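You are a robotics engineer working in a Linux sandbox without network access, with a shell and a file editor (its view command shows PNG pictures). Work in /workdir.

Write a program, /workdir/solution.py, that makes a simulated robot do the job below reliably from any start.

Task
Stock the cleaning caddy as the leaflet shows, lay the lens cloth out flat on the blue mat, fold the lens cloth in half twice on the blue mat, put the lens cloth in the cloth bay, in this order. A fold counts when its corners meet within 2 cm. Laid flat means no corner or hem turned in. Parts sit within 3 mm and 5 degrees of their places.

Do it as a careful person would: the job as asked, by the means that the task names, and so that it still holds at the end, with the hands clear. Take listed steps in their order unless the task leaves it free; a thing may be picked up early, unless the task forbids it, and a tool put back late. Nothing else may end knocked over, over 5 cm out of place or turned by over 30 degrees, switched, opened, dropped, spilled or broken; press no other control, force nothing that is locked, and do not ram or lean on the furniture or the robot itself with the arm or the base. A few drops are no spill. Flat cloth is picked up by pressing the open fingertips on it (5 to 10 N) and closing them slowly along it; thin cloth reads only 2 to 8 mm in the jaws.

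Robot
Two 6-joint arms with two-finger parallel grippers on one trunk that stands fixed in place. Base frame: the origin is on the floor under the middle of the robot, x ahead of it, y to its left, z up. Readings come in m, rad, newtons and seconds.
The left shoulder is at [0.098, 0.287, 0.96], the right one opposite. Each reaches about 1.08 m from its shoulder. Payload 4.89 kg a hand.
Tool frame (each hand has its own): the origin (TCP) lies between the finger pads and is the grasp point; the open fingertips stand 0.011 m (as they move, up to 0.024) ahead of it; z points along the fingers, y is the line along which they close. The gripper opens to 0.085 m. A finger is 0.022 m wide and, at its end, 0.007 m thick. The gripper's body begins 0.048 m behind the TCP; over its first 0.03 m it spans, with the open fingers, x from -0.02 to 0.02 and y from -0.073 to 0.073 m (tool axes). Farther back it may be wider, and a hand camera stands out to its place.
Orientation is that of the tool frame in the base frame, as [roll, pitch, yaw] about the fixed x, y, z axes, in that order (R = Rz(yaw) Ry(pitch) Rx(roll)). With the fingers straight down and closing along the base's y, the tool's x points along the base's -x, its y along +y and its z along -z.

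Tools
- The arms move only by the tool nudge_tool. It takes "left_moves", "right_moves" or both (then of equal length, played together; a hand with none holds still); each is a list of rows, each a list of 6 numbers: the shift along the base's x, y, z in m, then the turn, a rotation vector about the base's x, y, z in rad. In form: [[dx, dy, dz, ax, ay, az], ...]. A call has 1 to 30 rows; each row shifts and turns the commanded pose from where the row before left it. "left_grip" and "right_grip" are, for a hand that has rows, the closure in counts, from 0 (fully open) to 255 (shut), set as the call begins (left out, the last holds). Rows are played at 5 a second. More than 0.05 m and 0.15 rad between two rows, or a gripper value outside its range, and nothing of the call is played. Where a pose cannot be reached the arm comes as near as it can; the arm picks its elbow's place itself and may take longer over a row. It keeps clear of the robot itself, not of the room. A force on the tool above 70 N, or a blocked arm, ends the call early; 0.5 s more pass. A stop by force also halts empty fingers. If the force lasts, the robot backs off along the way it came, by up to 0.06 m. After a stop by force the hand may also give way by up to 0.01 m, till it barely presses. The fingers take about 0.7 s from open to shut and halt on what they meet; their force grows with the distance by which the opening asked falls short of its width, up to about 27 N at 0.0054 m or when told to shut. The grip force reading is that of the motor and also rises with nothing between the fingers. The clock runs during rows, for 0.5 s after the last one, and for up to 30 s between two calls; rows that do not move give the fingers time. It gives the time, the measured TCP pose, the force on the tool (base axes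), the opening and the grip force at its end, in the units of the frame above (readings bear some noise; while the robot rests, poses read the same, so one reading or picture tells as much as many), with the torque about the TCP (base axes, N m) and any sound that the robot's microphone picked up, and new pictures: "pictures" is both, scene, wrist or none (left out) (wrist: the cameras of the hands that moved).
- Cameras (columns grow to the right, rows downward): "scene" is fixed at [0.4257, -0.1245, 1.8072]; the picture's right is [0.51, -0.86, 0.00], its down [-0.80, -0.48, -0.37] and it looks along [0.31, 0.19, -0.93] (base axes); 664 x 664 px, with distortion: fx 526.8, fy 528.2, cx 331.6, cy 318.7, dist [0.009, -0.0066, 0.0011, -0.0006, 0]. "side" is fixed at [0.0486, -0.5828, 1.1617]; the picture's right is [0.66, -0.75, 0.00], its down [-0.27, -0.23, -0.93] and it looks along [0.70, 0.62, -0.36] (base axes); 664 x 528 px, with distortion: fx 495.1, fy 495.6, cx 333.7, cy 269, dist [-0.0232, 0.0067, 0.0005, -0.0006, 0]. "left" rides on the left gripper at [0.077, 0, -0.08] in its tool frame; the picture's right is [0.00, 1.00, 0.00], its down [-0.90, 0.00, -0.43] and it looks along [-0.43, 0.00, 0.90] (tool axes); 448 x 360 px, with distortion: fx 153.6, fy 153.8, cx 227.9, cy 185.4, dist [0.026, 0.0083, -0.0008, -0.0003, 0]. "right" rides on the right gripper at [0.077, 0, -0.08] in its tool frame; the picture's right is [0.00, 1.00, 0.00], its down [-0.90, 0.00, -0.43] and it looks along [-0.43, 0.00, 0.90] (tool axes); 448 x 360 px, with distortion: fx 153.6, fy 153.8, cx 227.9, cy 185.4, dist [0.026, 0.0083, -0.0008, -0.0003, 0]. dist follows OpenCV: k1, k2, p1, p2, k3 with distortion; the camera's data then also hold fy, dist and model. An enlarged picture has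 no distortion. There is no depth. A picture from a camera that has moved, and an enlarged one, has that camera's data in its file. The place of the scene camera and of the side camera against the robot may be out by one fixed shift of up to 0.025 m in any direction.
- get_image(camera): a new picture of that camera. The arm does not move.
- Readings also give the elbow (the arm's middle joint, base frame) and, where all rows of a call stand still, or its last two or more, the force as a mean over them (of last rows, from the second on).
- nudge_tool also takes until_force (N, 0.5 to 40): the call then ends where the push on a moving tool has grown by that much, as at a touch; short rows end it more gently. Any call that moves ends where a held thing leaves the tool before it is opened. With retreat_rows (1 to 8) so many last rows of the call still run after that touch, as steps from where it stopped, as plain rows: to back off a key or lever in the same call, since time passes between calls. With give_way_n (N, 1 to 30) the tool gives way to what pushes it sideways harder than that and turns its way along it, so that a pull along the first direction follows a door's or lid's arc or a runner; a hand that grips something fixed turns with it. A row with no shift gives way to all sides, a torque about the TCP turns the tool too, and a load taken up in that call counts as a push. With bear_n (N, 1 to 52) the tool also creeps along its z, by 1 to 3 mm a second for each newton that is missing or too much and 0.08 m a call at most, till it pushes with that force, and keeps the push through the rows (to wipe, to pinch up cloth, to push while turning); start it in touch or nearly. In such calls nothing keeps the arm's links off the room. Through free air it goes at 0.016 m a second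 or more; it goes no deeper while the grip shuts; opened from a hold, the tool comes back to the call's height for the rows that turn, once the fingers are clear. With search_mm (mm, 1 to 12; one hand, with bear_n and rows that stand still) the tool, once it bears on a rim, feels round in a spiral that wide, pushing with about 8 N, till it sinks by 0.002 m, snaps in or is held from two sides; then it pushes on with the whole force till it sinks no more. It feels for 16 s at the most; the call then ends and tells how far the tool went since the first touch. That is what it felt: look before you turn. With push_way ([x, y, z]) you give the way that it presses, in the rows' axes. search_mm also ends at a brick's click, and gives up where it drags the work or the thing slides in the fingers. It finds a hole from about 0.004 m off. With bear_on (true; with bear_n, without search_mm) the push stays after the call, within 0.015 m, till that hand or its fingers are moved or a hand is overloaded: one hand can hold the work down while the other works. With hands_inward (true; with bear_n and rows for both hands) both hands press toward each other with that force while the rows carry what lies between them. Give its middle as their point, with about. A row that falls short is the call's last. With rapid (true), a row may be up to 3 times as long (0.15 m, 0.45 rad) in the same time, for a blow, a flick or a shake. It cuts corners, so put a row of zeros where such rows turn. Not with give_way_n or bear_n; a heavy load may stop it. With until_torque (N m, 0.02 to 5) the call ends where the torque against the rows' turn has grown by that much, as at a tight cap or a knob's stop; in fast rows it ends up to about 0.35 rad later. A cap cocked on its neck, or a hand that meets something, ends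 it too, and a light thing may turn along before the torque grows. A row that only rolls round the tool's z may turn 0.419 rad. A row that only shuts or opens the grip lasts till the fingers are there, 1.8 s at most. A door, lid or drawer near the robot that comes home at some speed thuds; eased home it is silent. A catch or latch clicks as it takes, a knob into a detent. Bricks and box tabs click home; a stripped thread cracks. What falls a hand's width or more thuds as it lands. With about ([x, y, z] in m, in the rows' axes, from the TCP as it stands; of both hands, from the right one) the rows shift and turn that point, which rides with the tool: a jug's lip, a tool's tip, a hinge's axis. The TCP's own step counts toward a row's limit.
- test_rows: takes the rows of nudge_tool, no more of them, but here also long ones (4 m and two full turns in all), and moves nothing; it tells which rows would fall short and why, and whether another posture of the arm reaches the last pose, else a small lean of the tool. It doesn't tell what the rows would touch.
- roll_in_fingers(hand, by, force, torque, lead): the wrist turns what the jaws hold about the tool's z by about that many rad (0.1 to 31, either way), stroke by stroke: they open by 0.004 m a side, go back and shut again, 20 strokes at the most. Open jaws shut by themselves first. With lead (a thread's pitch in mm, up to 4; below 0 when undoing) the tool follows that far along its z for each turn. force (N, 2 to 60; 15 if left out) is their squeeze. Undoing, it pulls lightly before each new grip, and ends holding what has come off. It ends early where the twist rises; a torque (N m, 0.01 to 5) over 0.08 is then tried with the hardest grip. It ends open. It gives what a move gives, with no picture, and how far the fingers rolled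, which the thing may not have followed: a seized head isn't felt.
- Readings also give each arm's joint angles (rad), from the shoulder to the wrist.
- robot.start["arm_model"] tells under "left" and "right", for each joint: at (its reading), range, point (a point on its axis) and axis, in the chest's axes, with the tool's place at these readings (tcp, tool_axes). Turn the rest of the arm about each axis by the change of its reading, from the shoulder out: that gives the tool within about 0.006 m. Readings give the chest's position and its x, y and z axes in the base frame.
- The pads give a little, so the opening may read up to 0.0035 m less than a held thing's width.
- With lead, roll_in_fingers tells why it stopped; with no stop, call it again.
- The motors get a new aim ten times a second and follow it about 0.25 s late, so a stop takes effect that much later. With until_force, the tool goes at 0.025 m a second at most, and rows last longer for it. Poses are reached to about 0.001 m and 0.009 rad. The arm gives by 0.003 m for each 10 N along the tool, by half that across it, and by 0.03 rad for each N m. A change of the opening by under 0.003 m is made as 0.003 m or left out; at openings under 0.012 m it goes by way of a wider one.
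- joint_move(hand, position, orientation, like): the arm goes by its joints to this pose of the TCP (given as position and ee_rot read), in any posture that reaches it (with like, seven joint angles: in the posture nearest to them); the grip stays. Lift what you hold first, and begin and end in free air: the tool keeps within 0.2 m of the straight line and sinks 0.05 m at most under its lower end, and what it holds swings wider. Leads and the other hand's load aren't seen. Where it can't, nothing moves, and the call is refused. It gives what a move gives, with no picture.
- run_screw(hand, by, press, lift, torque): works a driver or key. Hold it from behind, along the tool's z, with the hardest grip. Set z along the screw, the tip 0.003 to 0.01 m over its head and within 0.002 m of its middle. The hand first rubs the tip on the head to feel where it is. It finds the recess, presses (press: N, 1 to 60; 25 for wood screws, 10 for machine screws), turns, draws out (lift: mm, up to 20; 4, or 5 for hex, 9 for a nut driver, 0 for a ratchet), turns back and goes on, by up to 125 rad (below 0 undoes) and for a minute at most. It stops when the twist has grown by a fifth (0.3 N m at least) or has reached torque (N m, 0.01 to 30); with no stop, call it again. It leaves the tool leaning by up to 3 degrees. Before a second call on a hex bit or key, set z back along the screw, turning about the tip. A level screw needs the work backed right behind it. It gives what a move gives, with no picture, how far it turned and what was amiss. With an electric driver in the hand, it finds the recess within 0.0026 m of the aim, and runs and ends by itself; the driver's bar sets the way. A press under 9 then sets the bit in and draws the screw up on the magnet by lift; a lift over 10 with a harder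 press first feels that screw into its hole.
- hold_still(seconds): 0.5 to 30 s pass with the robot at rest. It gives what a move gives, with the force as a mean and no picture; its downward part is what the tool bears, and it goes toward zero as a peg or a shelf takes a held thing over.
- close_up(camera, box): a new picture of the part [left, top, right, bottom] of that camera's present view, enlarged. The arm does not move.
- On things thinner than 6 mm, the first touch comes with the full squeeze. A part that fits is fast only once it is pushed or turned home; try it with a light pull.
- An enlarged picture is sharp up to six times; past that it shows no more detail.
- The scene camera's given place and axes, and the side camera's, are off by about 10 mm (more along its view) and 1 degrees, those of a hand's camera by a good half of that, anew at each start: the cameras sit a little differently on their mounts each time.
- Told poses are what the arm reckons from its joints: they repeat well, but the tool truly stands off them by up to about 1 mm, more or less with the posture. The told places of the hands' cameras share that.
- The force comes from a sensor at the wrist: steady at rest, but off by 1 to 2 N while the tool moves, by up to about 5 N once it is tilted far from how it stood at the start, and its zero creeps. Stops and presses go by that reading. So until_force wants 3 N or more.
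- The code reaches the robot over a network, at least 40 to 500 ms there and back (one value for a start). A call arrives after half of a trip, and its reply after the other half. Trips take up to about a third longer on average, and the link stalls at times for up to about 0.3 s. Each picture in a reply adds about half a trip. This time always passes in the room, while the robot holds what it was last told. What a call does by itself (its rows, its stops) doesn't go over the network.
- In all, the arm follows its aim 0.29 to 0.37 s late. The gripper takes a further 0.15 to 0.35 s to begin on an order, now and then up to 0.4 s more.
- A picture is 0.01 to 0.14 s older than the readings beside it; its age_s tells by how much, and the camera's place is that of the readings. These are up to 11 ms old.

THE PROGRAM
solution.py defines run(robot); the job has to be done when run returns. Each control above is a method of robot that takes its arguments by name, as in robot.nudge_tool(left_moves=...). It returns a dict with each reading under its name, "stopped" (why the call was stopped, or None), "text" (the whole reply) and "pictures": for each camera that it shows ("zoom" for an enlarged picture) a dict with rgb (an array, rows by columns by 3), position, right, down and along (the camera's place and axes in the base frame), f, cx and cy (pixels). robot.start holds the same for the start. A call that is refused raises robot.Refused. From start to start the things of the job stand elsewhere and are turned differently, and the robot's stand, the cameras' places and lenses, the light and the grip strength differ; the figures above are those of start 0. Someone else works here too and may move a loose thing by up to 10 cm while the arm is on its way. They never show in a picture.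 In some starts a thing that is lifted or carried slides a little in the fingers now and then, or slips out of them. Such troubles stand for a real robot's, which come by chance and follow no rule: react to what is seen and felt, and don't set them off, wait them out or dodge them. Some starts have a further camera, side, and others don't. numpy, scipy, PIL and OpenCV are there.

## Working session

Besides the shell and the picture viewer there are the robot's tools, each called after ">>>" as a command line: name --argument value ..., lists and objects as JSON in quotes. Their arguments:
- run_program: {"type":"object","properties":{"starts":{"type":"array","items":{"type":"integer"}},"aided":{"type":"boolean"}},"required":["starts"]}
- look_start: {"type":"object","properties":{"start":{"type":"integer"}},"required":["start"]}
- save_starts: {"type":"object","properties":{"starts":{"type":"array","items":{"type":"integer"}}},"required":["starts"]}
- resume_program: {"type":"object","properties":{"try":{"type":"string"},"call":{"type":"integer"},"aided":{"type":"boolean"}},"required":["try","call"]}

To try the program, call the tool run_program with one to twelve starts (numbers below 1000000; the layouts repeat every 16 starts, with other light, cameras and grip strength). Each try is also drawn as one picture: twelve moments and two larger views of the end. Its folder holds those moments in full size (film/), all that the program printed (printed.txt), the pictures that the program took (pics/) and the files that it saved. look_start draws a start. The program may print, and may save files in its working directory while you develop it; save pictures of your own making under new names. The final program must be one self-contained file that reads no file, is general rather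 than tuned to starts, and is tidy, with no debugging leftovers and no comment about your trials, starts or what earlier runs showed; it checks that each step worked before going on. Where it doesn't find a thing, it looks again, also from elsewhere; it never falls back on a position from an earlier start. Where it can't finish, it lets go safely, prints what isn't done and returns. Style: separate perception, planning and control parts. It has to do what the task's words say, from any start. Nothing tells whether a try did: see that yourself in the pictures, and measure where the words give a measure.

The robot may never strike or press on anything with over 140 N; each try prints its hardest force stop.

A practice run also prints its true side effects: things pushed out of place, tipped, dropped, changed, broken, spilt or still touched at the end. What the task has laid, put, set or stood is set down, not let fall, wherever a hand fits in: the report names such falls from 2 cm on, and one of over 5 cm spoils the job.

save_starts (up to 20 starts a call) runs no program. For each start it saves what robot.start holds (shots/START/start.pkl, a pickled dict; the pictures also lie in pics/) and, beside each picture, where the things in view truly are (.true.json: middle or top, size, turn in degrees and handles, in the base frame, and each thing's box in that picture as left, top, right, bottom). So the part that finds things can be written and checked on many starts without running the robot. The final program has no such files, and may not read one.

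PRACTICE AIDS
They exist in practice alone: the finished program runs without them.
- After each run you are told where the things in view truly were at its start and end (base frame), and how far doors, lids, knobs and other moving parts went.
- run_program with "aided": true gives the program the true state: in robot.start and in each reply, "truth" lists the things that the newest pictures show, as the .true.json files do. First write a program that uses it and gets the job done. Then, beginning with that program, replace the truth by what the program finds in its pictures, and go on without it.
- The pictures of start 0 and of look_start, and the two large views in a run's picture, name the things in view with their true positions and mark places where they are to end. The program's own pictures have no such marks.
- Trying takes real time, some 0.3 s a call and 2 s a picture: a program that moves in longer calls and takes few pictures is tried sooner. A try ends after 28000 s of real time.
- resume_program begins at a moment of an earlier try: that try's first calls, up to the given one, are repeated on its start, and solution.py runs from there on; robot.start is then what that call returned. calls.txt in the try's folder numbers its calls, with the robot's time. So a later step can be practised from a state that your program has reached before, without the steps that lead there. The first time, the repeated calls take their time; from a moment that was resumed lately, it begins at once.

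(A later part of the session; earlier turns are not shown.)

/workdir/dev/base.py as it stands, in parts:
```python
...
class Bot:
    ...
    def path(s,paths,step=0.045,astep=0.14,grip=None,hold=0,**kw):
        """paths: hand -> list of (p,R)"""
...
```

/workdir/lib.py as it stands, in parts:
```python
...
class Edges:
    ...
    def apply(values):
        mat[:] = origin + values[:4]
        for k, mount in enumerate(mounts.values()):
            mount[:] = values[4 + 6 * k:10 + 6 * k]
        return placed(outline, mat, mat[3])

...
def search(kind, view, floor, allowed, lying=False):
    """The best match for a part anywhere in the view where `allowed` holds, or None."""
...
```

>>> run_program --starts '[14,30,46,62,78,94,0,9,110,126,142,158]' --aided true

```text
start 14: the program ran to its end; ended at 58 s after 40 calls; force stops 0; side effects: cc cleaner on the floor; cc rinse on the floor; cc blower on the floor; cc swabs on the floor; cc loupe on the floor; cc tissue on the floor; picture: runs/026_start14/film.png
truly, at the start (base frame, m): cleaning caddy middle [0.79, -0.414, 0.755], turned 96.0 degrees; lens cleaner bottle middle [0.714, 0.153, 0.786], turned -45.0 degrees; rinse bottle middle [0.643, 0.147, 0.786], turned -80.0 degrees; air blower middle [0.799, 0.206, 0.801], turned -88.0 degrees; swab tube middle [0.646, 0.393, 0.782], turned -19.0 degrees; lens brush middle [0.775, 0.454, 0.787], turned 88.0 degrees; loupe middle [0.757, 0.372, 0.767], turned 134.0 degrees; lens tissue pack middle [0.684, 0.22, 0.776], turned -158.0 degrees; lens cloth middle [0.906, 0.259, 0.747], its own corners [[0.894, 0.351, 0.756], [0.889, 0.133, 0.741], [0.914, 0.297, 0.744], [0.916, 0.204, 0.757]], 35% lying open; blue mat top [0.818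, -0.075, 0.742], turned -90.0 degrees; cloth bay top [0.855, -0.406, 0.744], turned 96.0 degrees
truly, at the end (base frame, m): cleaning caddy middle [0.79, -0.414, 0.755], turned 96.0 degrees; lens cleaner bottle middle [0.147, 0.289, 0.018], turned 46.0 degrees; rinse bottle middle [0.544, 0.155, 0.018], turned 74.0 degrees; air blower middle [0.42, 0.191, 0.024], turned -31.0 degrees; swab tube middle [0.464, 0.493, 0.015], turned 17.0 degrees; lens brush middle [0.775, 0.454, 0.787], turned 88.0 degrees; loupe middle [0.358, 0.2, 0.021], turned -22.0 degrees; lens tissue pack middle [0.293, 0.075, 0.011], turned 95.0 degrees; lens cloth middle [0.893, 0.269, 0.748], its own corners [[0.751, 0.336, 0.791], [0.888, 0.148, 0.748], [0.905, 0.301, 0.745], [0.905, 0.212, 0.755]], 39% lying open; blue mat top [0.818, -0.075, 0.742], turned -90.0 degrees; cloth bay top [0.855, -0.406, 0.744], turned 96.0 degrees

start 30: the program ran to its end; ended at 61 s after 40 calls; force stops 0; side effects: cc cleaner on the floor; cc rinse on the floor; cc blower on the floor; cc swabs on the floor; cc loupe on the floor; cc tissue on the floor; picture: runs/026_start30/film.png
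truly, at the start (base frame, m): cleaning caddy middle [0.79, -0.413, 0.755], turned 96.0 degrees; lens cleaner bottle middle [0.713, 0.153, 0.786], turned -45.0 degrees; rinse bottle middle [0.643, 0.147, 0.786], turned -80.0 degrees; air blower middle [0.799, 0.206, 0.801], turned -88.0 degrees; swab tube middle [0.646, 0.393, 0.782], turned -19.0 degrees; lens brush middle [0.775, 0.454, 0.787], turned 88.0 degrees; loupe middle [0.757, 0.372, 0.767], turned 134.0 degrees; lens tissue pack middle [0.684, 0.22, 0.776], turned -158.0 degrees; lens cloth middle [0.906, 0.26, 0.747], its own corners [[0.894, 0.352, 0.756], [0.889, 0.134, 0.741], [0.914, 0.298, 0.744], [0.916, 0.205, 0.757]], 35% lying open; blue mat top [0.818, -0.075, 0.742], turned -90.0 degrees; cloth bay top [0.855, -0.406, 0.744], turned 96.0 degrees
truly, at the end (base frame, m): cleaning caddy middle [0.79, -0.413, 0.755], turned 96.0 degrees; lens cleaner bottle middle [0.482, 0.204, 0.067], turned -45.0 degrees; rinse bottle middle [0.5, 0.064, 0.018], turned 8.0 degrees; air blower middle [0.285, 0.399, 0.024], turned -170.0 degrees; swab tube middle [0.438, 0.652, 0.015], turned 10.0 degrees; lens brush middle [0.775, 0.454, 0.787], turned 88.0 degrees; loupe middle [0.486, 0.43, 0.027], turned 127.0 degrees; lens tissue pack middle [0.488, 0.224, 0.011], turned -169.0 degrees; lens cloth middle [0.835, 0.287, 0.757], its own corners [[0.752, 0.336, 0.785], [0.879, 0.171, 0.744], [0.816, 0.3, 0.777], [0.861, 0.233, 0.764]], 25% lying open; blue mat top [0.818, -0.075, 0.742], turned -90.0 degrees; cloth bay top [0.855, -0.406, 0.744], turned 96.0 degrees

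start 46: the program ran to its end; ended at 70 s after 40 calls; force stops 0; side effects: cc cleaner on the floor; cc rinse on the floor; cc swabs on the floor; cc loupe on the floor; cc tissue on the floor; cc cloth is still touched; picture: runs/026_start46/film.png
truly, at the start (base frame, m): cleaning caddy middle [0.79, -0.414, 0.755], turned 96.0 degrees; lens cleaner bottle middle [0.714, 0.153, 0.786], turned -45.0 degrees; rinse bottle middle [0.643, 0.147, 0.786], turned -80.0 degrees; air blower middle [0.799, 0.206, 0.801], turned -88.0 degrees; swab tube middle [0.646, 0.393, 0.782], turned -19.0 degrees; lens brush middle [0.775, 0.454, 0.787], turned 88.0 degrees; loupe middle [0.757, 0.372, 0.767], turned 134.0 degrees; lens tissue pack middle [0.684, 0.22, 0.776], turned -158.0 degrees; lens cloth middle [0.906, 0.259, 0.747], its own corners [[0.894, 0.351, 0.756], [0.889, 0.133, 0.741], [0.914, 0.297, 0.744], [0.916, 0.204, 0.757]], 35% lying open; blue mat top [0.818, -0.075, 0.742], turned -90.0 degrees; cloth bay top [0.855, -0.406, 0.744], turned 96.0 degrees
truly, at the end (base frame, m): cleaning caddy middle [0.79, -0.414, 0.755], turned 96.0 degrees; lens cleaner bottle middle [0.486, 0.279, 0.018], turned -6.0 degrees; rinse bottle middle [0.226, 0.193, 0.018], turned -96.0 degrees; air blower middle [0.799, 0.206, 0.801], turned -86.0 degrees; swab tube middle [0.642, 0.468, 0.015], turned 60.0 degrees; lens brush middle [0.775, 0.454, 0.787], turned 88.0 degrees; loupe middle [0.287, 0.274, 0.021], turned 125.0 degrees; lens tissue pack middle [0.867, 0.4, 0.036], turned 20.0 degrees; lens cloth middle [0.831, 0.277, 0.758], its own corners [[0.754, 0.337, 0.795], [0.886, 0.163, 0.741], [0.799, 0.29, 0.781], [0.842, 0.227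, 0.76]], 24% lying open; blue mat top [0.818, -0.075, 0.742], turned -90.0 degrees; cloth bay top [0.855, -0.406, 0.744], turned 96.0 degrees

start 62: the program ran to its end; ended at 59 s after 40 calls; force stops 0; side effects: cc cleaner on the floor; cc rinse on the floor; cc blower on the floor; cc swabs on the floor; cc loupe on the floor; cc tissue on the floor; picture: runs/026_start62/film.png
truly, at the start (base frame, m): cleaning caddy middle [0.79, -0.413, 0.755], turned 96.0 degrees; lens cleaner bottle middle [0.713, 0.153, 0.786], turned -45.0 degrees; rinse bottle middle [0.643, 0.147, 0.786], turned -80.0 degrees; air blower middle [0.799, 0.206, 0.801], turned -88.0 degrees; swab tube middle [0.646, 0.393, 0.782], turned -19.0 degrees; lens brush middle [0.775, 0.454, 0.787], turned 88.0 degrees; loupe middle [0.757, 0.372, 0.767], turned 134.0 degrees; lens tissue pack middle [0.684, 0.22, 0.776], turned -158.0 degrees; lens cloth middle [0.906, 0.26, 0.747], its own corners [[0.894, 0.352, 0.756], [0.889, 0.134, 0.741], [0.914, 0.298, 0.744], [0.916, 0.205, 0.757]], 35% lying open; blue mat top [0.818, -0.075, 0.742], turned -90.0 degrees; cloth bay top [0.855, -0.406, 0.744], turned 96.0 degrees
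truly, at the end (base frame, m): cleaning caddy middle [0.79, -0.413, 0.755], turned 96.0 degrees; lens cleaner bottle middle [0.336, 0.329, 0.018], turned 66.0 degrees; rinse bottle middle [0.397, 0.351, 0.018], turned -170.0 degrees; air blower middle [1.17, -0.985, 0.024], turned -161.0 degrees; swab tube middle [1.031, -0.911, 0.015], turned 73.0 degrees; lens brush middle [0.775, 0.454, 0.787], turned 88.0 degrees; loupe middle [0.555, 0.662, 0.027], turned 178.0 degrees; lens tissue pack middle [0.423, 0.288, 0.031], turned -149.0 degrees; lens cloth middle [0.825, 0.274, 0.758], its own corners [[0.752, 0.334, 0.796], [0.787, 0.135, 0.756], [0.8, 0.286, 0.782], [0.84, 0.224, 0.765]], 29% lying open; blue mat top [0.818, -0.075, 0.742], turned -90.0 degrees; cloth bay top [0.855, -0.406, 0.744], turned 96.0 degrees

start 78: the program ran to its end; ended at 56 s after 40 calls; force stops 0; side effects: cc cleaner on the floor; cc rinse on the floor; cc swabs on the floor; cc loupe on the floor; cc tissue on the floor; cc cloth is still touched; picture: runs/026_start78/film.png
truly, at the start (base frame, m): cleaning caddy middle [0.79, -0.414, 0.755], turned 96.0 degrees; lens cleaner bottle middle [0.714, 0.153, 0.786], turned -45.0 degrees; rinse bottle middle [0.643, 0.147, 0.786], turned -80.0 degrees; air blower middle [0.799, 0.206, 0.801], turned -88.0 degrees; swab tube middle [0.646, 0.393, 0.782], turned -19.0 degrees; lens brush middle [0.775, 0.454, 0.787], turned 88.0 degrees; loupe middle [0.757, 0.372, 0.767], turned 134.0 degrees; lens tissue pack middle [0.684, 0.22, 0.776], turned -158.0 degrees; lens cloth middle [0.906, 0.259, 0.747], its own corners [[0.894, 0.351, 0.756], [0.889, 0.133, 0.741], [0.914, 0.297, 0.744], [0.916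, 0.204, 0.757]], 35% lying open; blue mat top [0.818, -0.075, 0.742], turned -90.0 degrees; cloth bay top [0.855, -0.406, 0.744], turned 96.0 degrees
truly, at the end (base frame, m): cleaning caddy middle [0.79, -0.414, 0.755], turned 96.0 degrees; lens cleaner bottle middle [0.493, 0.135, 0.018], turned 10.0 degrees; rinse bottle middle [0.479, 0.197, 0.046], turned -69.0 degrees; air blower middle [0.799, 0.206, 0.801], turned -87.0 degrees; swab tube middle [0.546, 0.182, 0.015], turned 13.0 degrees; lens brush middle [0.775, 0.454, 0.787], turned 88.0 degrees; loupe middle [0.482, 0.449, 0.027], turned 126.0 degrees; lens tissue pack middle [0.461, 0.314, 0.011], turned -158.0 degrees; lens cloth middle [0.826, 0.285, 0.757], its own corners [[0.738, 0.33, 0.776], [0.883, 0.174, 0.741], [0.802, 0.291, 0.777], [0.858, 0.243, 0.759]], 24% lying open; blue mat top [0.818, -0.075, 0.742], turned -90.0 degrees; cloth bay top [0.855, -0.406, 0.744], turned 96.0 degrees

start 94: the program ran to its end; ended at 56 s after 40 calls; force stops 0; side effects: cc cleaner on the floor; cc rinse on the floor; cc blower on the floor; cc swabs on the floor; cc loupe on the floor; cc tissue on the floor; picture: runs/026_start94/film.png
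truly, at the start (base frame, m): cleaning caddy middle [0.79, -0.414, 0.755], turned 96.0 degrees; lens cleaner bottle middle [0.714, 0.153, 0.786], turned -45.0 degrees; rinse bottle middle [0.643, 0.147, 0.786], turned -80.0 degrees; air blower middle [0.799, 0.206, 0.801], turned -88.0 degrees; swab tube middle [0.646, 0.393, 0.782], turned -19.0 degrees; lens brush middle [0.775, 0.454, 0.787], turned 88.0 degrees; loupe middle [0.757, 0.372, 0.767], turned 134.0 degrees; lens tissue pack middle [0.684, 0.22, 0.776], turned -158.0 degrees; lens cloth middle [0.906, 0.259, 0.747], its own corners [[0.894, 0.351, 0.756], [0.889, 0.133, 0.741], [0.914, 0.297, 0.744], [0.916, 0.204, 0.757]], 35% lying open; blue mat top [0.818, -0.075, 0.742], turned -90.0 degrees; cloth bay top [0.855, -0.406, 0.744], turned 96.0 degrees
truly, at the end (base frame, m): cleaning caddy middle [0.79, -0.414, 0.755], turned 96.0 degrees; lens cleaner bottle middle [0.476, 0.146, 0.018], turned 12.0 degrees; rinse bottle middle [0.362, 0.496, 0.018], turned -158.0 degrees; air blower middle [1.077, 0.218, 0.024], turned -23.0 degrees; swab tube middle [0.467, 0.337, 0.015], turned -6.0 degrees; lens brush middle [0.775, 0.454, 0.787], turned 88.0 degrees; loupe middle [0.479, 0.422, 0.027], turned 130.0 degrees; lens tissue pack middle [0.48, 0.271, 0.036], turned 180.0 degrees; lens cloth middle [0.895, 0.261, 0.746], its own corners [[0.734, 0.324, 0.78], [0.791, 0.138, 0.755], [0.914, 0.297, 0.744], [0.916, 0.206, 0.758]], 47% lying open; blue mat top [0.818, -0.075, 0.742], turned -90.0 degrees; cloth bay top [0.855, -0.406, 0.744], turned 96.0 degrees

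start 0: the program ran to its end; ended at 50 s after 32 calls; force stops 0; side effects: cc cleaner on the floor; cc rinse on the floor; cc blower on the floor; cc swabs on the floor; cc tissue is still touched; cc cloth is still touched; picture: runs/026_start0/film.png
truly, at the start (base frame, m): cleaning caddy middle [0.836, -0.302, 0.756], turned -15.0 degrees; lens cleaner bottle middle [0.793, 0.25, 0.786], turned 87.0 degrees; rinse bottle middle [0.762, 0.351, 0.786], turned 49.0 degrees; air blower middle [0.714, 0.223, 0.801], turned 127.0 degrees; swab tube middle [0.655, 0.355, 0.782], turned 132.0 degrees; lens brush middle [0.679, 0.546, 0.787], turned -170.0 degrees; loupe middle [0.78, 0.508, 0.767], turned 140.0 degrees; lens tissue pack middle [0.764, 0.445, 0.776], turned -10.0 degrees; lens cloth middle [0.885, 0.273, 0.747], its own corners [[0.877, 0.367, 0.756], [0.86, 0.147, 0.743], [0.894, 0.31, 0.744], [0.891, 0.218, 0.756]], 35% lying open; blue mat top [0.818, -0.025, 0.742], turned -90.0 degrees; cloth bay top [0.819, -0.366, 0.745], turned -15.0 degrees
truly, at the end (base frame, m): cleaning caddy middle [0.836, -0.302, 0.756], turned -15.0 degrees; lens cleaner bottle middle [0.472, 0.289, 0.018], turned 159.0 degrees; rinse bottle middle [0.718, 0.292, 0.018], turned 9.0 degrees; air blower middle [0.249, 0.079, 0.024], turned -176.0 degrees; swab tube middle [0.462, 0.446, 0.015], turned -157.0 degrees; lens brush middle [0.679, 0.546, 0.787], turned -170.0 degrees; loupe middle [0.78, 0.508, 0.767], turned 140.0 degrees; lens tissue pack middle [0.76, 0.444, 0.777], turned -16.0 degrees; lens cloth middle [0.823, 0.303, 0.759], its own corners [[0.746, 0.357, 0.803], [0.845, 0.174, 0.755], [0.811, 0.319, 0.774], [0.847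, 0.247, 0.768]], 28% lying open; blue mat top [0.818, -0.025, 0.742], turned -90.0 degrees; cloth bay top [0.819, -0.366, 0.745], turned -15.0 degrees

start 9: the program ran to its end; ended at 84 s after 44 calls; force stops 0; side effects: cc cleaner on the floor; cc rinse on the floor; cc blower on the floor; cc swabs on the floor; cc brush on the floor; cc loupe on the floor; picture: runs/026_start9/film.png
truly, at the start (base frame, m): cleaning caddy middle [0.832, -0.338, 0.756], turned 79.0 degrees; lens cleaner bottle middle [0.714, 0.154, 0.786], turned -172.0 degrees; rinse bottle middle [0.656, 0.18, 0.786], turned 99.0 degrees; air blower middle [0.704, 0.375, 0.801], turned 114.0 degrees; swab tube middle [0.796, 0.314, 0.782], turned -21.0 degrees; lens brush middle [0.729, 0.278, 0.787], turned -1.0 degrees; loupe middle [0.65, 0.258, 0.767], turned -124.0 degrees; lens tissue pack middle [0.787, 0.182, 0.776], turned -29.0 degrees; lens cloth middle [0.958, 0.311, 0.747], its own corners [[0.923, 0.397, 0.756], [0.971, 0.184, 0.743], [0.956, 0.35, 0.744], [0.98, 0.26, 0.757]], 35% lying open; blue mat top [0.818, -0.075, 0.742], turned -90.0 degrees; cloth bay top [0.897, -0.35, 0.745], turned 79.0 degrees
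truly, at the end (base frame, m): cleaning caddy middle [0.832, -0.338, 0.756], turned 79.0 degrees; lens cleaner bottle middle [0.398, 0.23, 0.018], turned 47.0 degrees; rinse bottle middle [0.591, 0.097, 0.018], turned 41.0 degrees; air blower middle [0.48, 0.425, 0.061], turned 116.0 degrees; swab tube middle [0.502, 0.368, 0.015], turned -124.0 degrees; lens brush middle [0.322, 0.464, 0.012], turned -67.0 degrees; loupe middle [0.493, 0.311, 0.027], turned -156.0 degrees; lens tissue pack middle [0.123, 0.265, 0.011], turned -167.0 degrees; lens cloth middle [0.942, 0.319, 0.747], its own corners [[0.774, 0.381, 0.786], [0.858, 0.186, 0.756], [0.954, 0.355, 0.744], [0.976, 0.265, 0.762]], 46% lying open; blue mat top [0.818, -0.075, 0.742], turned -90.0 degrees; cloth bay top [0.897, -0.35, 0.745], turned 79.0 degrees

start 110: the program ran to its end; ended at 66 s after 42 calls; force stops 0; side effects: cc cleaner on the floor; cc rinse on the floor; cc swabs on the floor; cc loupe on the floor; cc tissue on the floor; cc blower is still touched; picture: runs/026_start110/film.png
truly, at the start (base frame, m): cleaning caddy middle [0.79, -0.414, 0.755], turned 96.0 degrees; lens cleaner bottle middle [0.714, 0.153, 0.786], turned -45.0 degrees; rinse bottle middle [0.643, 0.147, 0.786], turned -80.0 degrees; air blower middle [0.799, 0.206, 0.801], turned -88.0 degrees; swab tube middle [0.646, 0.393, 0.782], turned -19.0 degrees; lens brush middle [0.775, 0.454, 0.787], turned 88.0 degrees; loupe middle [0.757, 0.372, 0.767], turned 134.0 degrees; lens tissue pack middle [0.684, 0.22, 0.776], turned -158.0 degrees; lens cloth middle [0.906, 0.259, 0.747], its own corners [[0.894, 0.351, 0.756], [0.889, 0.133, 0.741], [0.914, 0.297, 0.744], [0.916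, 0.204, 0.757]], 35% lying open; blue mat top [0.818, -0.075, 0.742], turned -90.0 degrees; cloth bay top [0.855, -0.406, 0.744], turned 96.0 degrees
truly, at the end (base frame, m): cleaning caddy middle [0.79, -0.414, 0.755], turned 96.0 degrees; lens cleaner bottle middle [1.258, 0.207, 0.018], turned 4.0 degrees; rinse bottle middle [0.174, -0.472, 0.018], turned 71.0 degrees; air blower middle [0.697, 0.219, 0.801], turned -75.0 degrees; swab tube middle [0.457, 0.784, 0.015], turned 4.0 degrees; lens brush middle [0.775, 0.454, 0.787], turned 88.0 degrees; loupe middle [0.482, 0.422, 0.027], turned 114.0 degrees; lens tissue pack middle [0.482, 0.271, 0.036], turned -171.0 degrees; lens cloth middle [0.906, 0.259, 0.747], its own corners [[0.894, 0.352, 0.754], [0.889, 0.133, 0.741], [0.914, 0.297, 0.744], [0.916, 0.205, 0.757]], 35% lying open; blue mat top [0.818, -0.075, 0.742], turned -90.0 degrees; cloth bay top [0.855, -0.406, 0.744], turned 96.0 degrees

start 126: the program ran to its end; ended at 75 s after 42 calls; force stops 0; side effects: cc cleaner on the floor; cc rinse on the floor; cc blower on the floor; cc swabs on the floor; cc loupe on the floor; cc tissue on the floor; picture: runs/026_start126/film.png
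truly, at the start (base frame, m): cleaning caddy middle [0.79, -0.414, 0.755], turned 96.0 degrees; lens cleaner bottle middle [0.714, 0.153, 0.786], turned -45.0 degrees; rinse bottle middle [0.643, 0.147, 0.786], turned -80.0 degrees; air blower middle [0.799, 0.206, 0.801], turned -88.0 degrees; swab tube middle [0.646, 0.393, 0.782], turned -19.0 degrees; lens brush middle [0.775, 0.454, 0.787], turned 88.0 degrees; loupe middle [0.757, 0.372, 0.767], turned 134.0 degrees; lens tissue pack middle [0.684, 0.22, 0.776], turned -158.0 degrees; lens cloth middle [0.906, 0.259, 0.747], its own corners [[0.894, 0.351, 0.756], [0.889, 0.133, 0.741], [0.914, 0.297, 0.744], [0.916, 0.204, 0.757]], 35% lying open; blue mat top [0.818, -0.075, 0.742], turned -90.0 degrees; cloth bay top [0.855, -0.406, 0.744], turned 96.0 degrees
truly, at the end (base frame, m): cleaning caddy middle [0.79, -0.414, 0.755], turned 96.0 degrees; lens cleaner bottle middle [0.398, 0.247, 0.018], turned -67.0 degrees; rinse bottle middle [0.483, 0.191, 0.046], turned -52.0 degrees; air blower middle [0.892, 0.439, 0.024], turned 86.0 degrees; swab tube middle [0.481, 0.443, 0.042], turned -9.0 degrees; lens brush middle [0.775, 0.454, 0.787], turned 88.0 degrees; loupe middle [0.595, -0.037, 0.021], turned 0.0 degrees; lens tissue pack middle [0.957, 0.46, 0.036], turned -158.0 degrees; lens cloth middle [0.812, 0.256, 0.747], its own corners [[0.673, 0.232, 0.763], [0.794, 0.112, 0.76], [0.806, 0.29, 0.744], [0.867, 0.227, 0.77]], 40% lying open; blue mat top [0.818, -0.075, 0.742], turned -90.0 degrees; cloth bay top [0.855, -0.406, 0.744], turned 96.0 degrees

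start 142: the program ran to its end; ended at 65 s after 42 calls; force stops 0; side effects: cc cleaner on the floor; cc rinse on the floor; cc blower on the floor; cc swabs on the floor; cc loupe on the floor; cc tissue on the floor; picture: runs/026_start142/film.png
truly, at the start (base frame, m): cleaning caddy middle [0.79, -0.414, 0.755], turned 96.0 degrees; lens cleaner bottle middle [0.714, 0.153, 0.786], turned -45.0 degrees; rinse bottle middle [0.643, 0.147, 0.786], turned -80.0 degrees; air blower middle [0.799, 0.206, 0.801], turned -88.0 degrees; swab tube middle [0.646, 0.393, 0.782], turned -19.0 degrees; lens brush middle [0.775, 0.454, 0.787], turned 88.0 degrees; loupe middle [0.757, 0.372, 0.767], turned 134.0 degrees; lens tissue pack middle [0.684, 0.22, 0.776], turned -158.0 degrees; lens cloth middle [0.906, 0.259, 0.747], its own corners [[0.894, 0.351, 0.756], [0.889, 0.133, 0.741], [0.914, 0.297, 0.744], [0.916, 0.204, 0.757]], 35% lying open; blue mat top [0.818, -0.075, 0.742], turned -90.0 degrees; cloth bay top [0.855, -0.406, 0.744], turned 96.0 degrees
truly, at the end (base frame, m): cleaning caddy middle [0.79, -0.414, 0.755], turned 96.0 degrees; lens cleaner bottle middle [0.072, 0.905, 0.018], turned 139.0 degrees; rinse bottle middle [0.267, 0.459, 0.018], turned -141.0 degrees; air blower middle [0.393, 0.162, 0.024], turned -44.0 degrees; swab tube middle [0.478, 0.803, 0.015], turned 0.0 degrees; lens brush middle [0.775, 0.454, 0.787], turned 88.0 degrees; loupe middle [0.462, 0.384, 0.027], turned 180.0 degrees; lens tissue pack middle [0.902, 0.197, 0.011], turned 130.0 degrees; lens cloth middle [0.906, 0.259, 0.747], its own corners [[0.894, 0.352, 0.754], [0.889, 0.133, 0.741], [0.914, 0.297, 0.744], [0.916, 0.205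, 0.757]], 35% lying open; blue mat top [0.818, -0.075, 0.742], turned -90.0 degrees; cloth bay top [0.855, -0.406, 0.744], turned 96.0 degrees

start 158: the program ran to its end; ended at 62 s after 42 calls; force stops 0; side effects: cc cleaner on the floor; cc rinse on the floor; cc blower on the floor; cc swabs on the floor; cc loupe on the floor; cc tissue on the floor; picture: runs/026_start158/film.png
truly, at the start (base frame, m): cleaning caddy middle [0.79, -0.414, 0.755], turned 96.0 degrees; lens cleaner bottle middle [0.714, 0.153, 0.786], turned -45.0 degrees; rinse bottle middle [0.643, 0.147, 0.786], turned -80.0 degrees; air blower middle [0.799, 0.206, 0.801], turned -88.0 degrees; swab tube middle [0.646, 0.393, 0.782], turned -19.0 degrees; lens brush middle [0.775, 0.454, 0.787], turned 88.0 degrees; loupe middle [0.757, 0.372, 0.767], turned 134.0 degrees; lens tissue pack middle [0.684, 0.22, 0.776], turned -158.0 degrees; lens cloth middle [0.906, 0.259, 0.747], its own corners [[0.894, 0.351, 0.756], [0.889, 0.133, 0.741], [0.914, 0.297, 0.744], [0.916, 0.204, 0.757]], 35% lying open; blue mat top [0.818, -0.075, 0.742], turned -90.0 degrees; cloth bay top [0.855, -0.406, 0.744], turned 96.0 degrees
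truly, at the end (base frame, m): cleaning caddy middle [0.79, -0.414, 0.755], turned 96.0 degrees; lens cleaner bottle middle [0.462, 0.136, 0.018], turned -6.0 degrees; rinse bottle middle [0.531, -0.041, 0.018], turned 12.0 degrees; air blower middle [1.024, 0.343, 0.024], turned 21.0 degrees; swab tube middle [0.45, 0.839, 0.015], turned 5.0 degrees; lens brush middle [0.775, 0.454, 0.787], turned 88.0 degrees; loupe middle [0.481, 0.422, 0.027], turned 129.0 degrees; lens tissue pack middle [0.471, 0.32, 0.011], turned -171.0 degrees; lens cloth middle [0.906, 0.259, 0.747], its own corners [[0.899, 0.353, 0.754], [0.889, 0.133, 0.741], [0.914, 0.296, 0.744], [0.916, 0.204, 0.757]], 35% lying open; blue mat top [0.818, -0.075, 0.742], turned -90.0 degrees; cloth bay top [0.855, -0.406, 0.744], turned 96.0 degrees
```

```bash
cd /workdir; cat > mw.py <<'E'
#!/usr/bin/env python3
"""mw.py out height perrow batch pattern starts... : pictures (w*, t*) matching a regex, in order"""
import sys,cv2,numpy as np,glob,re,os
out,H,per,batch,pat=sys.argv[1],int(sys.argv[2]),int(sys.argv[3]),sys.argv[4],sys.argv[5]; groups=[]
for s in sys.argv[6:]:
    fs=sorted([f for f in glob.glob(f'runs/{batch}_start{s}/[tw][0-9]*.png') if re.search(pat,os.path.basename(f))],key=lambda f:int(re.search(r'/[tw](\d+)',f)[1])); ims=[]
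    for f in fs:
        i=cv2.imread(f)
        if i.shape[1]>i.shape[0]: d=(i.shape[1]-i.shape[0])//2; i=i[:,d:d+i.shape[0]]
        i=cv2.resize(i,(H,H),interpolation=cv2.INTER_AREA); cv2.putText(i,s+' '+os.path.basename(f)[1:-4],(3,14),0,0.45,(255,0,255),1); ims.append(i)
    if ims: groups.append(np.hstack(ims))
rows=[np.hstack(groups[k:k+per]) for k in range(0,len(groups),per)]
W=max(r.shape[1] for r in rows)
cv2.imwrite(out,np.vstack([np.pad(r,((0,0),(0,W-r.shape[1]),(0,0))) for r in rows]))
E
for s in 14 30 46 62 78 94 0 9 110 126 142 158; do echo $s $(grep -E "^\(|^opening|^force|stopped|short" runs/026_start$s/log.txt | cut -c1-70 | tr '\n' ' '); done; python3 mw.py v/a.png 230 2 026 . 14 30 46 62 78 94 0 9 126 158
```

```text
14 ('f', 0.8, 0.012, 0, 0.024) force [ 0.1 -1.1 0.1] tip [-0.0067 -0.0144 0.0001] [-0.7853 -0.1528 opening 0.0016 opening 0.0016 the arm fell short the arm fell short opening 0.0016
30 ('f', 0.8, 0.008, 0, 0.024) force [ 1.5 -1.6 3.9] tip [-0.0084 -0.0093 -0.0004] [-0.7853 -0.1528 opening 0.002 opening 0.002 the arm fell short the arm fell short opening 0.002
46 [28 50] stopped: stopped in row 2 (left hand): the held thing left ('f', 0.8, 0.016, 0, 0.024) force [ 1.7 -1. -0.4] tip [-0.0066 -0.0175 -0.0004] [-0.7853 -0.1528 opening 0.0022 opening 0.0022 the arm fell short the arm fell short opening 0.0022
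62 [20 29] stopped: stopped in row 3 (left hand): the held thing left ('f', 0.8, 0.02, 0.002, 0.024) force [0.4 2. 0.2] tip [-0.0057 -0.0212 0.0017] [-0.7853 -0.1528 0. opening 0.002 opening 0.002 the arm fell short the arm fell short opening 0.002
78 [28 40] stopped: stopped in row 2 (left hand): the held thing left ('f', 0.5, 0.012, 0, 0.03) force [0.8 0.7 0.1] tip [-0.0073 -0.0144 -0.0009] [-0.4908 -0.0955 0. opening 0.0022 opening 0.0022 the arm fell short opening 0.0022
94 ('f', 0.5, 0.016, 0.002, 0.03) force [-0.3 -0.3 -0.1] tip [-0.0063 -0.0171 0.0023] [-0.4908 -0.0955 opening 0.0016 opening 0.0016 the arm fell short opening 0.0016
0 ('f', 0.8, 0.013, 0, 0.024) force [-0.9 3.6 1.8] tip [-0.0084 -0.0145 -0. ] [-0.7925 -0.1095 opening 0.0021 opening 0.0021 the arm fell short the arm fell short opening 0.0015
9 ('f', 0.8, 0.013, 0, 0.024) force [ 0.9 0.2 -0.5] tip [-0.0035 -0.0159 0. ] [-0.7245 -0.3392 opening 0.002 opening 0.002 the arm fell short opening 0.002
110 [28 42] stopped: stopped in row 3 (left hand): the held thing left ('s', 0, 0.022, -0.003, 0.055) opening 0.0 opening 0.0 opening 0.0
126 ('s', 0, 0.016, -0.005, 0.04) opening 0.0022 opening 0.0022 opening 0.0022
142 ('s', 0, 0.016, -0.003, 0.04) opening 0.0 opening 0.0 opening 0.0
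158 ('s', 0.4, 0.018, -0.003, 0.04) opening 0.0 opening 0.0 opening 0.0
```

View /workdir/v/a.png

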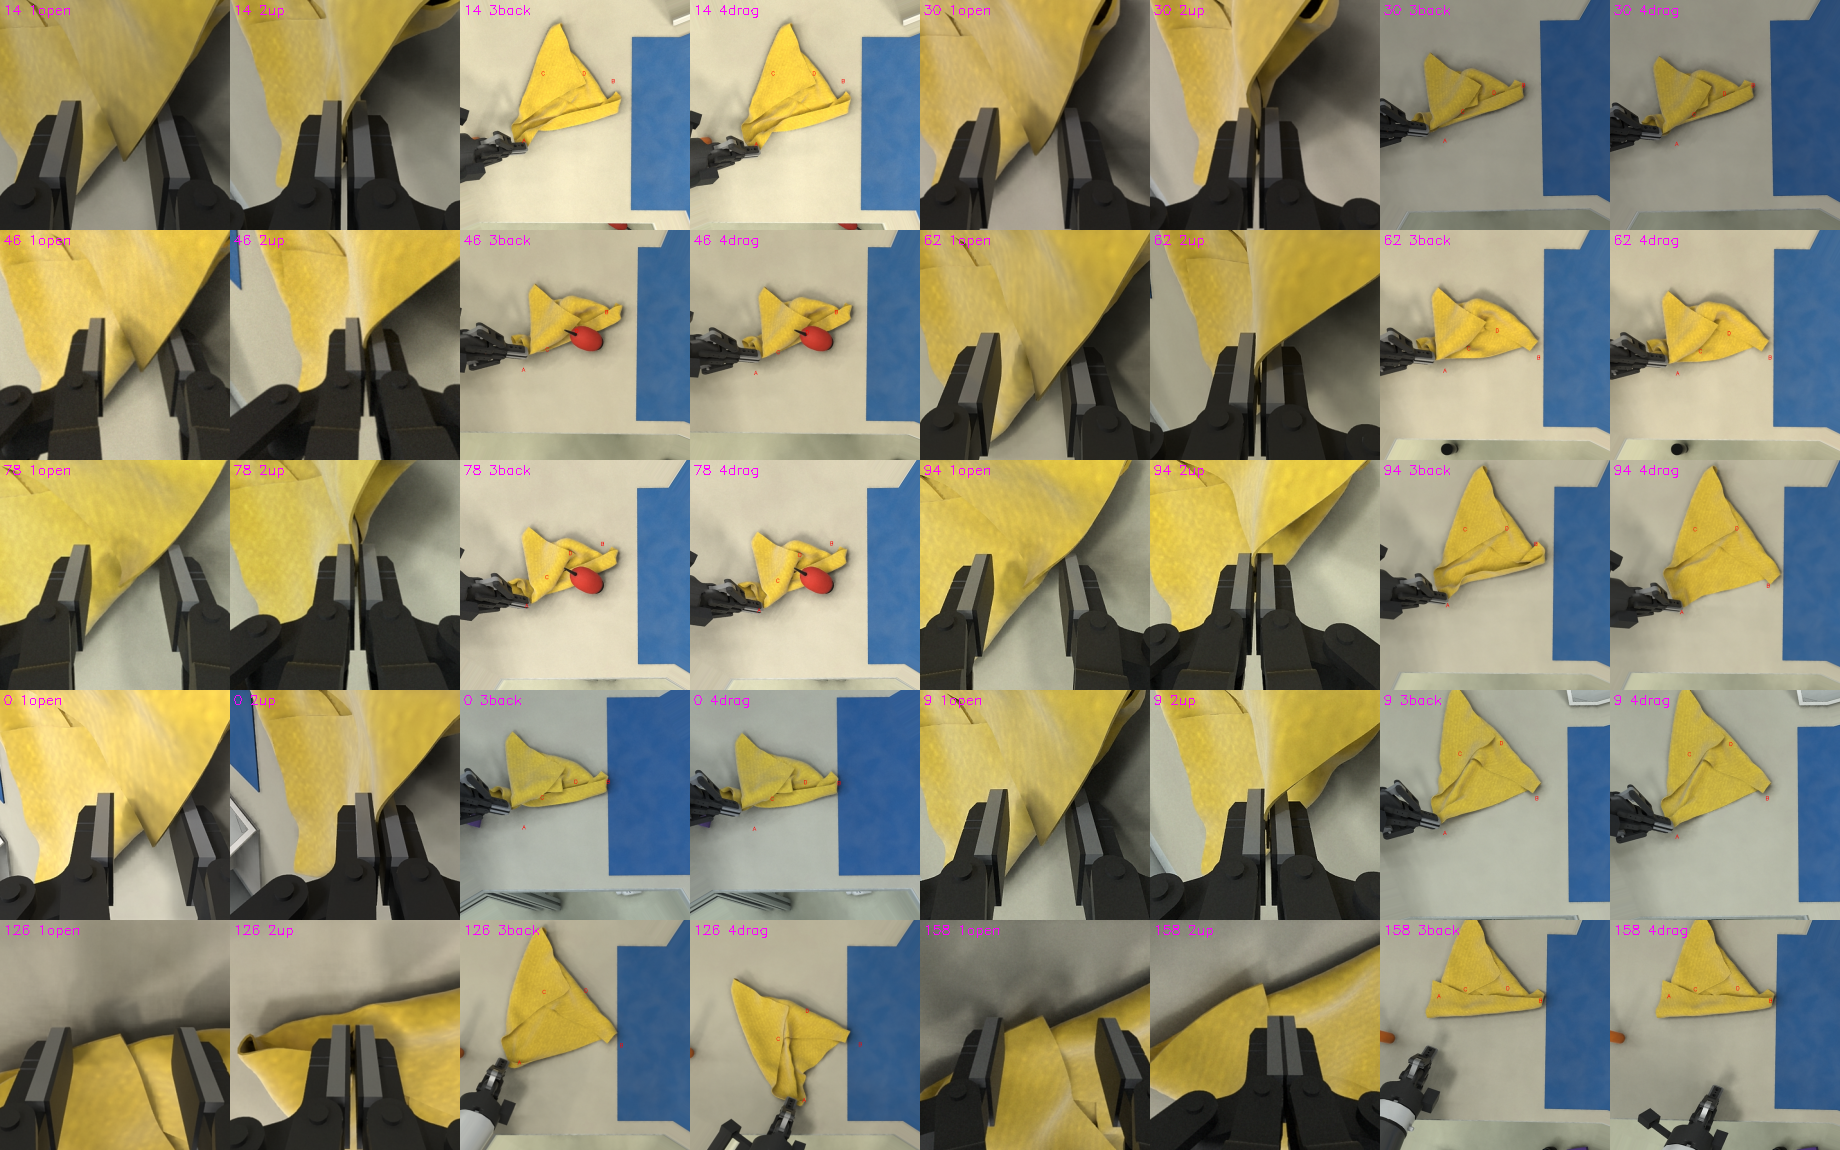

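```bash
cd /workdir && for s in 14 94 9 126 30 46 62 78 0; do echo $s $(grep -E "\] (up|back) " runs/026_start$s/log.txt | cut -c9-130 | tr '\n' ' '); done; python3 mw.py v/a.png 360 4 026 'up' 14 94 9 126 30 46 62 78;  grep -A1 "text:" runs/026_start14/log.txt | cut -c1-500 | head -3
```

```text
14 up cloth [[0.893, 0.348, 0.795], [0.89, 0.134, 0.741], [0.915, 0.296, 0.751], [0.914, 0.206, 0.756]] 0.35 0.801 back cloth [[0.759, 0.341, 0.793], [0.888, 0.148, 0.744], [0.905, 0.301, 0.745], [0.905, 0.212, 0.755]] 0.38 0.793
94 up cloth [[0.893, 0.338, 0.794], [0.889, 0.133, 0.741], [0.914, 0.297, 0.744], [0.916, 0.204, 0.757]] 0.34 0.8 back cloth [[0.749, 0.333, 0.782], [0.882, 0.142, 0.759], [0.914, 0.297, 0.744], [0.916, 0.206, 0.758]] 0.41 0.782
9 up cloth [[0.923, 0.394, 0.796], [0.971, 0.184, 0.742], [0.956, 0.351, 0.744], [0.979, 0.261, 0.756]] 0.35 0.802 back cloth [[0.782, 0.386, 0.787], [0.858, 0.187, 0.756], [0.955, 0.354, 0.744], [0.977, 0.264, 0.762]] 0.45 0.787
126 up cloth [[0.895, 0.351, 0.78], [0.889, 0.133, 0.741], [0.914, 0.296, 0.744], [0.916, 0.205, 0.756]] 0.33 0.792 back cloth [[0.755, 0.352, 0.764], [0.792, 0.131, 0.756], [0.908, 0.299, 0.744], [0.911, 0.208, 0.757]] 0.47 0.764
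30 up cloth [[0.895, 0.348, 0.789], [0.889, 0.134, 0.741], [0.914, 0.298, 0.757], [0.912, 0.209, 0.755]] 0.35 0.801 back cloth [[0.759, 0.34, 0.787], [0.879, 0.17, 0.745], [0.822, 0.303, 0.776], [0.863, 0.234, 0.763]] 0.25 0.787
46 up cloth [[0.893, 0.347, 0.799], [0.89, 0.133, 0.741], [0.914, 0.295, 0.751], [0.907, 0.214, 0.751]] 0.34 0.804 back cloth [[0.761, 0.342, 0.796], [0.886, 0.162, 0.741], [0.805, 0.292, 0.782], [0.845, 0.228, 0.76]] 0.24 0.796
62 up cloth [[0.893, 0.344, 0.801], [0.889, 0.134, 0.741], [0.914, 0.292, 0.749], [0.908, 0.213, 0.753]] 0.34 0.807 back cloth [[0.759, 0.34, 0.798], [0.787, 0.138, 0.76], [0.807, 0.29, 0.783], [0.846, 0.228, 0.765]] 0.29 0.798
78 up cloth [[0.894, 0.34, 0.791], [0.889, 0.133, 0.744], [0.914, 0.297, 0.75], [0.914, 0.206, 0.756]] 0.34 0.805 back cloth [[0.748, 0.335, 0.777], [0.882, 0.171, 0.741], [0.81, 0.293, 0.776], [0.862, 0.242, 0.755]] 0.24 0.782
0 up cloth [[0.878, 0.362, 0.793], [0.86, 0.148, 0.743], [0.895, 0.309, 0.75], [0.89, 0.218, 0.756]] 0.35 0.8 back cloth [[0.749, 0.358, 0.804], [0.848, 0.176, 0.749], [0.814, 0.319, 0.775], [0.848, 0.246, 0.767]] 0.27 0.804
   [37] text: clock: 57.1 left_position: [0.7665, 0.3527, 0.7975] left_ee_rot: [2.428, 0.379, 0.405] left_force: [-0.4, -0.9, -0.3] left_wrist_torque: [0.01, -0.03, 0.05] left_opening: 0.0016 left_finger_force: 43.8 left_joint angles: [-0.337, 0.81, 0.0, 1.464, 1.953, 0.834, -3.056] left_elbow: [0.3529, 0.515, 1.2532] left hand out of reach, approached as far as the arm can: row 21 (row 21: joint 6 at its end (
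the arm fell short
--
```

View /workdir/v/a.png

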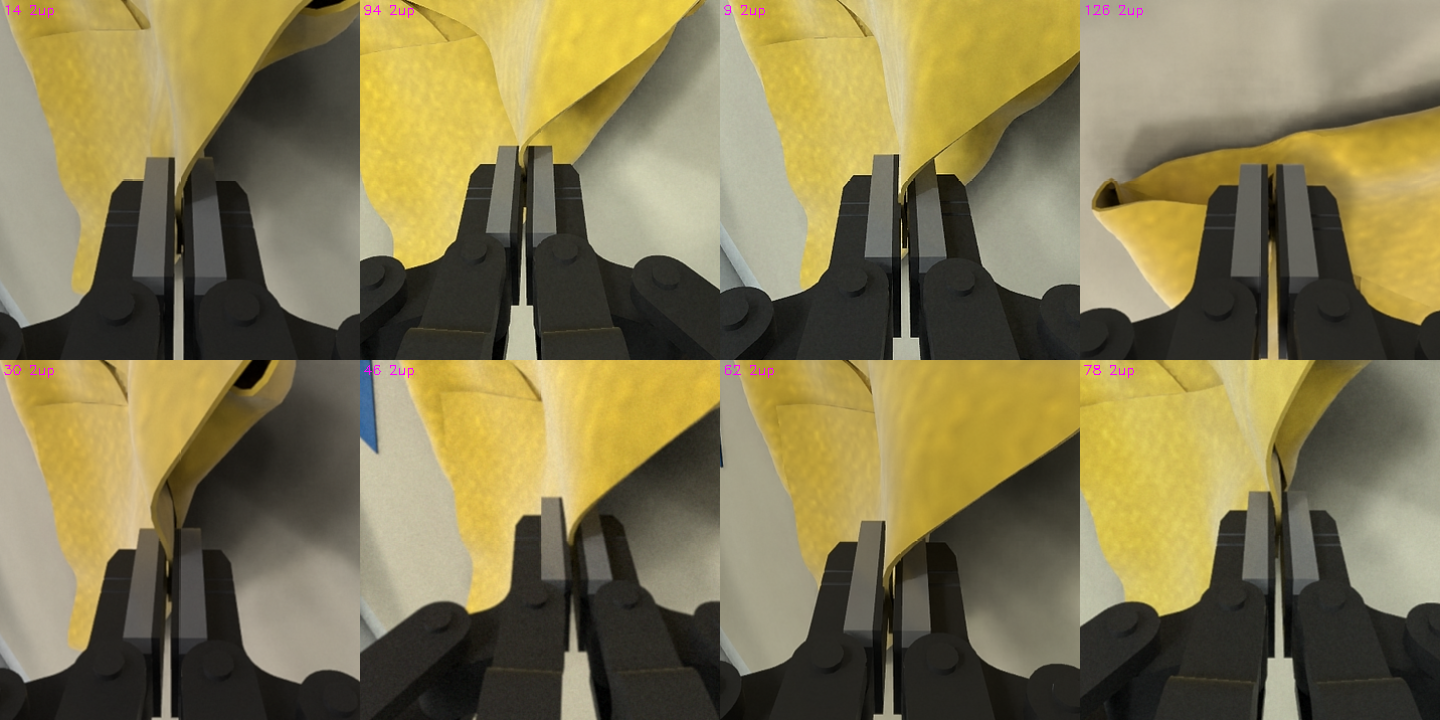

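```bash
cd /workdir && python3 - <<'E'
import cv2,numpy as np
fs=['126/t3back','126/t4drag','94/t4drag','9/t4drag']
out=[]
for f in fs:
    i=cv2.imread(f'runs/026_start{f}.png')[20:400,60:440]; lab=cv2.cvtColor(i,cv2.COLOR_BGR2LAB); lab[...,0]=cv2.createCLAHE(3,(3,3)).apply(lab[...,0])
    out.append(cv2.resize(cv2.cvtColor(lab,cv2.COLOR_LAB2BGR),None,fx=1.5,fy=1.5,interpolation=cv2.INTER_CUBIC))
cv2.imwrite('v/a.png',np.vstack([np.hstack(out[:2]),np.hstack(out[2:])]))
E
```

```text
(no output)
```

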